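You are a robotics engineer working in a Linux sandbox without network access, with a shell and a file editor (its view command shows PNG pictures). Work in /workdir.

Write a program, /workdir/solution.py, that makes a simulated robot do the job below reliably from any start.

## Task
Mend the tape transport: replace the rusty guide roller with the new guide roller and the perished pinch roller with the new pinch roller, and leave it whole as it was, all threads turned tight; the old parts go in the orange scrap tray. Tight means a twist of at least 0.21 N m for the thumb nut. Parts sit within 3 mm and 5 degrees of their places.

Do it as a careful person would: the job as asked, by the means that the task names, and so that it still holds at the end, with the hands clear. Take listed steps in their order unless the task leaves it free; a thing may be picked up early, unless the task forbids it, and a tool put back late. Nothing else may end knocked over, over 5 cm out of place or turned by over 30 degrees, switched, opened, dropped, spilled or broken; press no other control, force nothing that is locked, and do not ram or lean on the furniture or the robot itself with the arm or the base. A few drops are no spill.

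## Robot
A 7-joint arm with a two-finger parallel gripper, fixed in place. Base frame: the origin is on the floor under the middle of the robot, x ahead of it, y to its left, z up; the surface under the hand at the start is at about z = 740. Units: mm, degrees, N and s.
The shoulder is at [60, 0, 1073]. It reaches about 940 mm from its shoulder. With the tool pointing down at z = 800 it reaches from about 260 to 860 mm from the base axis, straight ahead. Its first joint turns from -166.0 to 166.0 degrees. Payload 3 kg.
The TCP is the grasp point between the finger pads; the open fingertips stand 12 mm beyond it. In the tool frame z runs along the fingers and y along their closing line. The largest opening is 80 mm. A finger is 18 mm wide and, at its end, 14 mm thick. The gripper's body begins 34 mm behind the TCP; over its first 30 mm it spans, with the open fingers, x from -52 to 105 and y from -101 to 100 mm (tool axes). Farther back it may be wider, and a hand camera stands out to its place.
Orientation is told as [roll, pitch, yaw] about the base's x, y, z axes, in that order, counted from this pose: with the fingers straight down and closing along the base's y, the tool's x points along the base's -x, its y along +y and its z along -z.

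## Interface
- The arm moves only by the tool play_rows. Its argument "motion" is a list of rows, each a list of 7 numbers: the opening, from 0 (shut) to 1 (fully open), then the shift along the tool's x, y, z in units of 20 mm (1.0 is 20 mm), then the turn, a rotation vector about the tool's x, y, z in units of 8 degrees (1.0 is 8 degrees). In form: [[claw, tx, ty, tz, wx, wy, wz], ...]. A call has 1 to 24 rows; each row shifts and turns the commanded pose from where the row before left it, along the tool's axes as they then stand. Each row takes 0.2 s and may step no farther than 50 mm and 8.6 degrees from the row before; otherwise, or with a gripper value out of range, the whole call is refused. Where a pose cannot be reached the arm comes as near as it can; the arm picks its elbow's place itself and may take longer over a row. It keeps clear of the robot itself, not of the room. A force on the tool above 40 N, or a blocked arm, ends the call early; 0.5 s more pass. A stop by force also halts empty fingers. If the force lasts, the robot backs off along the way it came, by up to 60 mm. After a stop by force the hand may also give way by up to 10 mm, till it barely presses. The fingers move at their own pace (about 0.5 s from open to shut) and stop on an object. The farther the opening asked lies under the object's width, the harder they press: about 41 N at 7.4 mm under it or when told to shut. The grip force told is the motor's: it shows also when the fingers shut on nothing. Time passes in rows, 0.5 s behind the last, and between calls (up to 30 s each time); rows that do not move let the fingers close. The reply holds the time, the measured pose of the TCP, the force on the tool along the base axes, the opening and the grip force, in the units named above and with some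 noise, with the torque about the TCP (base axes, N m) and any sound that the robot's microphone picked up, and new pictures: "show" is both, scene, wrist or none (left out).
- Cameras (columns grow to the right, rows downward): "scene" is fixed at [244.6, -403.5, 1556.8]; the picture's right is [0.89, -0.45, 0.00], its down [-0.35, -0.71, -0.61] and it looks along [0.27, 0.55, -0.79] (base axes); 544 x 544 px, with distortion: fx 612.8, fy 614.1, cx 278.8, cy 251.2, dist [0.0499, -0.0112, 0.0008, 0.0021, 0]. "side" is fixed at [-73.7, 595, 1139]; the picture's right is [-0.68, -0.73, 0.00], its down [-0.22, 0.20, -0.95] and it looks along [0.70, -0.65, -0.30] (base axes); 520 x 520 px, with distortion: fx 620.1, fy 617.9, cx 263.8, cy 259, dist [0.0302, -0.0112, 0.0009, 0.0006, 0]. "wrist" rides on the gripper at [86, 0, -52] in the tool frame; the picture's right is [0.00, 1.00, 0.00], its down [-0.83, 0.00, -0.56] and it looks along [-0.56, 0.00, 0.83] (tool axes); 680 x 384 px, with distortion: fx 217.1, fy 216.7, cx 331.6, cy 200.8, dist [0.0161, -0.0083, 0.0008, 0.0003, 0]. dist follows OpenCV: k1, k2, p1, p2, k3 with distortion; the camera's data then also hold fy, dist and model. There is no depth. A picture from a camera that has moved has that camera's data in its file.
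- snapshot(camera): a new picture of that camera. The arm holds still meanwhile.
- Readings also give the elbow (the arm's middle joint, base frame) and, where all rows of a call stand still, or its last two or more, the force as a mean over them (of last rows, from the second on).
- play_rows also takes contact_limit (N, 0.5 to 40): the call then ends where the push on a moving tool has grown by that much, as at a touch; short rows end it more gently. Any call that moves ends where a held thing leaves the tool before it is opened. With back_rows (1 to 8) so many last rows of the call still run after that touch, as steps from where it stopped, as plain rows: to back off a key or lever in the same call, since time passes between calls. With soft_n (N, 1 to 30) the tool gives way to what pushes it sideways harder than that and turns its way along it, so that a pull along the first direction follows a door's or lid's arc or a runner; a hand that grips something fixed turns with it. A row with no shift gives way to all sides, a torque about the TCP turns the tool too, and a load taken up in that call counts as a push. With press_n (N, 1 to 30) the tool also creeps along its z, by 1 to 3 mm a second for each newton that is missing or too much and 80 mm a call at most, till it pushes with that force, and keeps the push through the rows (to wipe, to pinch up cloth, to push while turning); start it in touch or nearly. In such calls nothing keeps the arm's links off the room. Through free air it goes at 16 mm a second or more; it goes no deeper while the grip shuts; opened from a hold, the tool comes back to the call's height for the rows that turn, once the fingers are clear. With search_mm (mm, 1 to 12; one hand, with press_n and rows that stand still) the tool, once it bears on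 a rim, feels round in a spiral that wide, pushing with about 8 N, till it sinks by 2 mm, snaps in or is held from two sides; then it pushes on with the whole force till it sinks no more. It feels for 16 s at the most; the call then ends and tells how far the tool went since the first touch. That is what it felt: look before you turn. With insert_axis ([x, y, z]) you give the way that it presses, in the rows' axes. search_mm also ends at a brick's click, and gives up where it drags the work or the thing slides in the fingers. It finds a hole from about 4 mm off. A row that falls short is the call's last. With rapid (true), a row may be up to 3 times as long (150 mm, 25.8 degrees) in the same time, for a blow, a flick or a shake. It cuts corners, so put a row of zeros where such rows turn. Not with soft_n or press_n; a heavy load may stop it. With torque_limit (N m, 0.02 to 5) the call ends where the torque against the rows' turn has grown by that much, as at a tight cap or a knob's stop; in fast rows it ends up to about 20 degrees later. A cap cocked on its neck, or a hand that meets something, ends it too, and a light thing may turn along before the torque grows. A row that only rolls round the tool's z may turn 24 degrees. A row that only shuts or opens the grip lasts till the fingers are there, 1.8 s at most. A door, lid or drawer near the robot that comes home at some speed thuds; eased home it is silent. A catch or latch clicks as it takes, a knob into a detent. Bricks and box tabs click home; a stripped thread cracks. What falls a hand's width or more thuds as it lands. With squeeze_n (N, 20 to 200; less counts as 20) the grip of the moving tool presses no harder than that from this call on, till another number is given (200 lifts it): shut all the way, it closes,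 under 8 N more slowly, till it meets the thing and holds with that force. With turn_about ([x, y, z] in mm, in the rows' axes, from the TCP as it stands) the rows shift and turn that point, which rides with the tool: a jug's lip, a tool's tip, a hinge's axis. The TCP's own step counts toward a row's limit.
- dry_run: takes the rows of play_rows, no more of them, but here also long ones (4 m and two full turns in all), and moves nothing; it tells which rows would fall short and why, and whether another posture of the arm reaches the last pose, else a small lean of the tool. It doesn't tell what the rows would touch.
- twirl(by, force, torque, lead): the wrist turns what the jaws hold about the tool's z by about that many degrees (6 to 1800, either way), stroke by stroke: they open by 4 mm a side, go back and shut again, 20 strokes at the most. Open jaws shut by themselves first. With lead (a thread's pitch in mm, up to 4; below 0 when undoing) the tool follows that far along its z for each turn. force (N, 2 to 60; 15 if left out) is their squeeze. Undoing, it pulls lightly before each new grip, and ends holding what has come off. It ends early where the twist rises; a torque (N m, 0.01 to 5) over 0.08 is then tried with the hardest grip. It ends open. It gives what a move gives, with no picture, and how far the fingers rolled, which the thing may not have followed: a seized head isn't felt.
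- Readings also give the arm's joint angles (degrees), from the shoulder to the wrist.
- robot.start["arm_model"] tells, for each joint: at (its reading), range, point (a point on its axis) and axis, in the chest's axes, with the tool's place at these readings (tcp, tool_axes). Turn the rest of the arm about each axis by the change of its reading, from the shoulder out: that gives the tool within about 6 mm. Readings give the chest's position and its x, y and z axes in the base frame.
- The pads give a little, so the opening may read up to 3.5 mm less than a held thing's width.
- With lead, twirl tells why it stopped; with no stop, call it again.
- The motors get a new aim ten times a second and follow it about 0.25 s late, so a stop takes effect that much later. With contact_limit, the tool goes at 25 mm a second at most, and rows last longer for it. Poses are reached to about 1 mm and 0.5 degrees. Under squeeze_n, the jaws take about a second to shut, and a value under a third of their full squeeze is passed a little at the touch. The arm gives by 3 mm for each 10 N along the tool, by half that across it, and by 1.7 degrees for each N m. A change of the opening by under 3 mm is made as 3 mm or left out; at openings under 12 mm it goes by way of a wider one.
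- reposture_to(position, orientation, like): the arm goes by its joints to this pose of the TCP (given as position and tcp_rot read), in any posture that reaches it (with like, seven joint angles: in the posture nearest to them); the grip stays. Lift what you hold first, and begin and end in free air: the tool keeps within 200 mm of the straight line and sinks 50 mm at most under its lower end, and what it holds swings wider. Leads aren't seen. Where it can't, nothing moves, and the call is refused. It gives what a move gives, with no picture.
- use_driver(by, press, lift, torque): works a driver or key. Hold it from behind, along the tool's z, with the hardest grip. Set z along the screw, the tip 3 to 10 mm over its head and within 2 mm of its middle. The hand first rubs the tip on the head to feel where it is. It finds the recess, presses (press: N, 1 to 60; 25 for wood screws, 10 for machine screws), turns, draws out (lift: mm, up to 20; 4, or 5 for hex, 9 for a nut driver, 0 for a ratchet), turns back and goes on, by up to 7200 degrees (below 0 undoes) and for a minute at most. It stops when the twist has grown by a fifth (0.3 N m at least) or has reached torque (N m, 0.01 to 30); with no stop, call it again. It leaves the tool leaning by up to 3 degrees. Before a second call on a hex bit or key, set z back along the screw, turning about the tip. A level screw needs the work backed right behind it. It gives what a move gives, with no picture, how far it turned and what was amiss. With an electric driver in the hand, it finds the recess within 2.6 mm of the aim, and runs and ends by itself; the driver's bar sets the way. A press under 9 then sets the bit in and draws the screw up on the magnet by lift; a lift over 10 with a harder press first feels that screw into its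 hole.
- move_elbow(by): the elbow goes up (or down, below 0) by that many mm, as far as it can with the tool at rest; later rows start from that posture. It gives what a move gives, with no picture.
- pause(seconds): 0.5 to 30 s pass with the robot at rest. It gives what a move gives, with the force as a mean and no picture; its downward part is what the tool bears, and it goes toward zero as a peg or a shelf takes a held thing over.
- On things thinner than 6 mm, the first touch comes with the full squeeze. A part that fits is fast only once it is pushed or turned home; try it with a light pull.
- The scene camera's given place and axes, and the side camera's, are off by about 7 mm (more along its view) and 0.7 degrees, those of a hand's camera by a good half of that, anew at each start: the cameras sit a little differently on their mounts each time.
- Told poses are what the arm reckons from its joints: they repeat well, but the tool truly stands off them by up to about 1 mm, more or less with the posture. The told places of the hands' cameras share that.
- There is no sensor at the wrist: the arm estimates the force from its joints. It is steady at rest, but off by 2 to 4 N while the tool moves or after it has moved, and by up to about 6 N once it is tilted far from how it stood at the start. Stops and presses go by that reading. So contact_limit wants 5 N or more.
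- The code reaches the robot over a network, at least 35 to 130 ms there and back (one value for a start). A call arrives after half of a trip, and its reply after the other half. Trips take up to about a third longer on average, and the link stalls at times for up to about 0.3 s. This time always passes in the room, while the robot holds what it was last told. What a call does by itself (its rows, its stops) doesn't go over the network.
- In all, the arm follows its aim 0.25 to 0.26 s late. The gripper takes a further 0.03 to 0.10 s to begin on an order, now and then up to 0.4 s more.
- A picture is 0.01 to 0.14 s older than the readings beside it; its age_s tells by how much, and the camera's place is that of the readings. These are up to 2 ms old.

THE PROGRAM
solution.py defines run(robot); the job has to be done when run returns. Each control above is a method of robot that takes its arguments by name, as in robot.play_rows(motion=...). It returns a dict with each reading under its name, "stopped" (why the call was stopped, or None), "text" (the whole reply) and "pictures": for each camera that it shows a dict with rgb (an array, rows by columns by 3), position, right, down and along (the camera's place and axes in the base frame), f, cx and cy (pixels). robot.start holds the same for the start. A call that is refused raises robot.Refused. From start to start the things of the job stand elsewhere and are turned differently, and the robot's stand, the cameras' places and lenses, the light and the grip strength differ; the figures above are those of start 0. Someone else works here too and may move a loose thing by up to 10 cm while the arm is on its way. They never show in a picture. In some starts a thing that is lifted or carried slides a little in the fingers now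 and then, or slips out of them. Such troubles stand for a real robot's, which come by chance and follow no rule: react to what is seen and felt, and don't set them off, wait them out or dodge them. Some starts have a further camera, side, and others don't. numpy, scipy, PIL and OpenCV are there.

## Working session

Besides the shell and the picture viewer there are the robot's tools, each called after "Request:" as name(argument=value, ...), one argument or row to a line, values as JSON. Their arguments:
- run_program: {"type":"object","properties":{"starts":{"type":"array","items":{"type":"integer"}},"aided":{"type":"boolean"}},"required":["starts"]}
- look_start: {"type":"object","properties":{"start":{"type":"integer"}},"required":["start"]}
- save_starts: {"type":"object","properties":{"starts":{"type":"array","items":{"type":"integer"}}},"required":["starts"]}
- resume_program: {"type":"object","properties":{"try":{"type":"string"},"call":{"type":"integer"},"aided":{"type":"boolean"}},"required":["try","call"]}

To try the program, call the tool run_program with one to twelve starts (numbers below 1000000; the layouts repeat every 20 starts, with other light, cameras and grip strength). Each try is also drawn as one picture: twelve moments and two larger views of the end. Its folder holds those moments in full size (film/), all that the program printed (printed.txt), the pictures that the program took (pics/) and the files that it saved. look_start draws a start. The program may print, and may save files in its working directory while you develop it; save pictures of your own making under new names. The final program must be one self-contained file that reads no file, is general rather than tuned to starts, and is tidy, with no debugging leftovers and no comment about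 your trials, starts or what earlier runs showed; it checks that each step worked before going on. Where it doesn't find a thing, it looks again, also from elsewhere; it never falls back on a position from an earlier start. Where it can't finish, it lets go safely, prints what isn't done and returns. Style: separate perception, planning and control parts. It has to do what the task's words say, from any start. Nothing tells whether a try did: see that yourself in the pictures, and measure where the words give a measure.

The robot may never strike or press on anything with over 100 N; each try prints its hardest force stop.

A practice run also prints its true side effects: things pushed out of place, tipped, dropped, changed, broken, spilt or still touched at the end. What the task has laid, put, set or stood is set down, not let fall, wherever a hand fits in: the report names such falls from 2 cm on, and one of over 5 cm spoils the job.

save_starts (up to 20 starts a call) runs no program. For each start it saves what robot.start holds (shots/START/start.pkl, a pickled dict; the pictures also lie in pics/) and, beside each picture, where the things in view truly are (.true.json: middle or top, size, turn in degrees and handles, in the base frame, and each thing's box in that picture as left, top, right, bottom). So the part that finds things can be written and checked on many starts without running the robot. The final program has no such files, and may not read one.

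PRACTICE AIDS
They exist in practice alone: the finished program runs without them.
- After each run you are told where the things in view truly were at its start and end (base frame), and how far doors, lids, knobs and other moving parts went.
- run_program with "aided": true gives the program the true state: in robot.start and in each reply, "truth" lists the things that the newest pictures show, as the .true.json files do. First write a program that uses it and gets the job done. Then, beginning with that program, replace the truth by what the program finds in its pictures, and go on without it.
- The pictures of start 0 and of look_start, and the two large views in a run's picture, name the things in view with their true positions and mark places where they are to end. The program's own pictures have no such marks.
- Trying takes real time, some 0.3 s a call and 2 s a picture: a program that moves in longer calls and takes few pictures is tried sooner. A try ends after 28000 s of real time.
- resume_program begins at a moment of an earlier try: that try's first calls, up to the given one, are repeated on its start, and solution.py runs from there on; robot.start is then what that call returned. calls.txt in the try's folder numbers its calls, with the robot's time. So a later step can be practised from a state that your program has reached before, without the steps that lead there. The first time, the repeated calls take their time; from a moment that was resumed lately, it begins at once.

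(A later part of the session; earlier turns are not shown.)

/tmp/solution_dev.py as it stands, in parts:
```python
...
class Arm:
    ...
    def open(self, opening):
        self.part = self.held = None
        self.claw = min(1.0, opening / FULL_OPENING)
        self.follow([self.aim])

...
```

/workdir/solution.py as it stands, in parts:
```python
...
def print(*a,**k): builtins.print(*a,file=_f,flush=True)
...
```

View /workdir/pics/m.png

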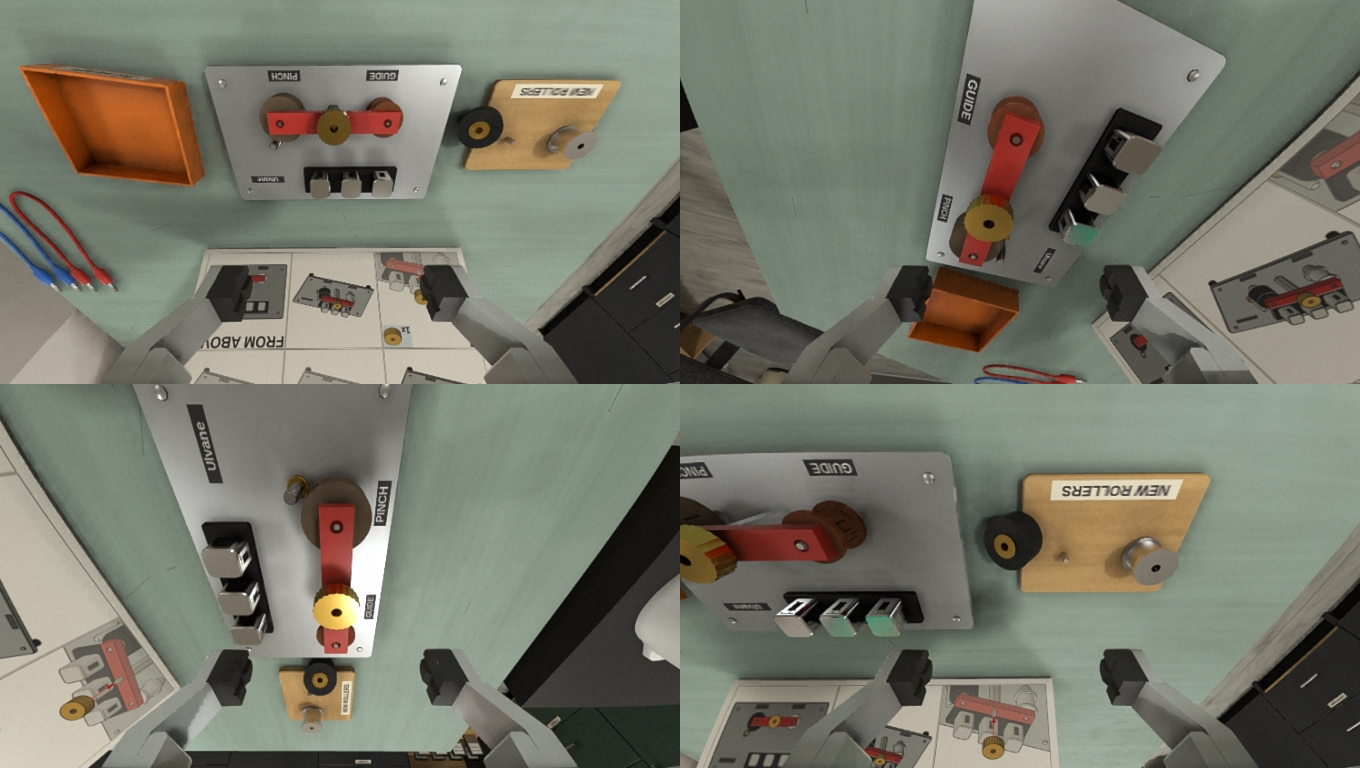

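```bash
cd /workdir && python - <<'E'
import pickle,json,numpy as np
for s in range(20):
    st=pickle.load(open(f'shots/{s}/start.pkl','rb'))
    T={}
    for c in ('scene','wrist','side'):
        try:
            for t in json.load(open(f'shots/{s}/pics/000_{c}.true.json'))['things']: T[t['name']]=t
        except FileNotFoundError: pass
    p=T['tape transport plate']['centre']
    def rb(n):
        c=T[n].get('centre',T[n].get('top')); return f"{np.hypot(*c[:2]):.0f}/{np.degrees(np.arctan2(c[1],c[0])):.0f}"
    print(s,np.round(st['position']),st['tcp_rot'][2],list(st['pictures']),'plate',rb('tape transport plate'),T['tape transport plate']['yaw'],'tray',rb('orange scrap tray'),'g',rb('guide roller'),T['guide roller']['tilt'],T['guide roller']['foot_top_z'][0],'p',rb('pinch roller'),T['pinch roller']['tilt'],T['pinch roller']['foot_top_z'][0])
E
grep -n "24\|lead\|roll" runs/009_start0/solution.py | sed -n 1,30p
```

```text
0 [ 437.  321. 1042.] -0.1 ['scene', 'wrist', 'side'] plate 537/5 -90.0 tray 562/-20 g 605/33 0 749.0 p 591/25 0 749.0
1 [ 374.  309. 1075.] -0.1 ['scene', 'wrist', 'side'] plate 587/40 -45.0 tray 660/18 g 566/68 0 749.0 p 560/57 0 749.0
2 [ 402. -272. 1016.] 0.0 ['scene', 'wrist', 'side'] plate 535/0 -90.0 tray 590/-25 g 576/27 0 749.0 p 525/17 27 735.0
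3 [ 396. -279. 1027.] 0.1 ['scene', 'wrist', 'side'] plate 488/-6 -90.0 tray 546/-30 g 530/24 0 749.0 p 481/13 31 734.0
4 [ 179.  515. 1046.] 0.0 ['scene', 'wrist', 'side'] plate 587/50 -45.0 tray 610/28 g 577/70 27 737.0 p 684/76 18 737.0
5 [ 504. -133. 1103.] 0.1 ['scene', 'wrist', 'side'] plate 537/5 -90.0 tray 562/-21 g 541/29 0 749.0 p 579/37 27 735.0
6 [ 381.  301. 1035.] 0.1 ['scene', 'wrist', 'side'] plate 643/54 -45.0 tray 653/28 g 679/77 0 749.0 p 647/70 0 749.0
7 [ 145.  383. 1057.] 0.1 ['scene', 'wrist', 'side'] plate 585/45 -45.0 tray 655/19 g 579/72 29 737.0 p 546/65 24 737.0
8 [ 333.  450. 1062.] 0.1 ['scene', 'wrist', 'side'] plate 692/53 -45.0 tray 717/31 g 778/72 0 749.0 p 721/70 0 749.0
9 [ 342.  443. 1053.] 0.0 ['scene', 'wrist', 'side'] plate 635/45 -45.0 tray 689/21 g 603/65 0 749.0 p 630/71 31 736.0
10 [ 482.  -56. 1034.] 0.0 ['scene', 'wrist', 'side'] plate 535/-45 -135.0 tray 585/-70 g 615/-17 0 749.0 p 573/-13 25 737.0
11 [ 438.  209. 1047.] 0.0 ['scene', 'wrist', 'side'] plate 544/11 -90.0 tray 565/-16 g 578/35 0 749.0 p 610/30 0 749.0
6:def down(yaw,pitch=0,roll=0): return rot_of([roll,pitch,yaw])
25:        for i in range(0,len(rows),24):
26:            s.last=s.r.play_rows(motion=rows[i:i+24],**kw)
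64:        b=a.truth('roller bridge'); y=b['yaw']%180; b=b['centre']
66:        a.go([b[0],b[1],850],down(y),step=10,tag='lift'); a.truth('roller bridge')
71:    a.go([501,50,835],down(90)); a.snap(tag='bridge pre'); a.truth('roller bridge')
73:    a.truth('roller bridge'); a.truth('tape transport plate'); a.snap(tag='bridge in')
74:    a.grip(0.5); a.truth('roller bridge'); a.go([501,50,860],down(90)); a.snap(tag='bridge on')Traceback (most recent call last):
  File "<stdin>", line 9, in <module>
KeyError: 'tape transport plate'
```

```bash
cd /workdir && python - <<'E'
import pickle,json,numpy as np
for s in range(12,20):
    st=pickle.load(open(f'shots/{s}/start.pkl','rb'))
    T={}
    for c in ('scene','wrist','side'):
        try:
            for t in json.load(open(f'shots/{s}/pics/000_{c}.true.json'))['things']: T[t['name']]=t
        except FileNotFoundError: pass
    def rb(n):
        if n not in T: return '-'
        c=T[n].get('centre',T[n].get('top')); return f"{np.hypot(*c[:2]):.0f}/{np.degrees(np.arctan2(c[1],c[0])):.0f} {T[n].get('tilt','')}"
    print(s,np.round(st['position']),st['tcp_rot'][2],list(st['pictures']),'nut',rb('thumb nut'),'tray',rb('orange scrap tray'),'g',rb('guide roller'),'p',rb('pinch roller'))
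E
grep -n "24\|lead\|roll" runs/007_start0/solution.py runs/005_start0/solution.py runs/012_start0/solution.py | grep -v "def down\|range(0,len\|roller\|rows\[i"| cut -c1-220; sed -n '/^def run/,$p' runs/012_start0/solution.py
```

```text
12 [ 106.  441. 1061.] 0.0 ['scene', 'wrist', 'side'] nut 553/40 0 tray 666/18  g 585/68 0 p 560/56 28
13 [ 429.  226. 1030.] 0.0 ['scene', 'wrist', 'side'] nut 602/50 0 tray 683/25  g 686/72 0 p 663/66 0
14 [ 427. -230. 1005.] -0.1 ['scene', 'wrist', 'side'] nut 651/0 0 tray 739/-22  g 695/24 0 p 690/19 0
15 [ 393.  399. 1024.] 0.0 ['scene', 'wrist', 'side'] nut 552/45 0 tray 638/20  g 593/70 0 p 618/64 0
16 [ 127.  376. 1081.] 0.0 ['scene', 'wrist', 'side'] nut 560/55 0 tray 615/27  g 606/71 0 p 656/82 0
17 [ 416.  249. 1040.] 0.0 ['scene', 'wrist', 'side'] nut 553/50 0 tray 610/26  g 591/73 0 p 571/67 0
18 [  87.  490. 1063.] 0.0 ['scene', 'wrist', 'side'] nut 553/40 0 tray 638/19  g 638/68 0 p 541/62 31
19 [ 464.  248. 1083.] 0.0 ['scene', 'wrist', 'side'] nut 603/50 0 tray 684/26  g 704/68 0 p 631/72 24
runs/012_start0/solution.py:71:    r=a.last=robot.twirl(by=200,force=30,torque=0.3,lead=1); print(r['time_s'],r['tcp_rot'],yaw(),r['text'][r['text'].find('chest axes')+70:],r['stopped'])
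def run(robot):
    a=Arm(robot); a.say=lambda *x:None
    T={t['name']:t for t in robot.start['truth']}
    c=np.array(T['thumb nut']['centre']); f=T['thumb nut']['yaw']+90
    def yaw():
        t=[t['yaw'] for t in robot.snapshot(camera='wrist')['truth'] if t['name'] in('thumb nut','tape transport plate')]; return t[0]-t[-1]
    def q(rows,**k):
        r=a.last=robot.play_rows(motion=rows,**k)
        print(r['tcp_rot'][2],'Tz',r['torque'][2],'w',r['grip_width'],r['grip_force'],yaw(),(r['stopped'] or '')[:40],[(k,r[k]) for k in r if 'hear' in k or 'sound' in k])
        return r
    a.go([c[0],c[1],1000],down(f)); a.go(c+[0,0,60],down(f+60),claw=0.55); a.go(c+[0,0,7.5],down(f+60),step=10); a.grip(0,1,squeeze_n=200)
    q([[0,0,0,0,0,0,-3]]*3+[[0]*7])
    q([[0,0,0,0,0,0,3]]*6,torque_limit=0.3)
    q([[0,0,0,0,0,0,-3]]*3+[[0]*7])
    r=a.last=robot.twirl(by=200,force=30,torque=0.3,lead=1); print(r['time_s'],r['tcp_rot'],yaw(),r['text'][r['text'].find('chest axes')+70:],r['stopped'])
    a.grip(0,1,squeeze_n=200)
    for i in range(3): q([[0,0,0,0,0,0,0.5]]*8,torque_limit=0.3)
    q([[0,0,0,0,0,0,1]]*10)
```

```bash
cd /workdir && for r in 005 007 008 009 010 011; do grep -n "0,0,0,.*3\]" runs/${r}_start0/solution.py | cut -c1-200 | sed "s/^/$r: /"; done | head -20
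```

```text
005: 60:        a.play([[0,0,0,-1/15/20,0,0,-3]]*10,'turn')
005: 67:        a.play([[0.5,0,0,0,0,0,3]]*10,'rewind')
008: 80:        a.play([[0,0,0,1/15/20,0,0,3]]*10,'turn',torque_limit=0.25)
008: 85:        a.play([[0.5,0,0,0,0,0,-3]]*10,'rewind')
009: 83:        a.play([[0,0,0,1/15/20,0,0,3]]*10,'turn')
009: 86:        a.play([[0.5,0,0,0,0,0,-3]]*10,'rewind')
010: 63:    a.play([[0,0,0,0,0,0,3]]*8,'turn'); a.truth('thumb nut')
011: 67:    q([[0,0,0,0,0,0,-3]]*2+[[0]*7])
011: 68:    q([[0,0,0,0,0,0,3]]*2+[[0]*7])
```

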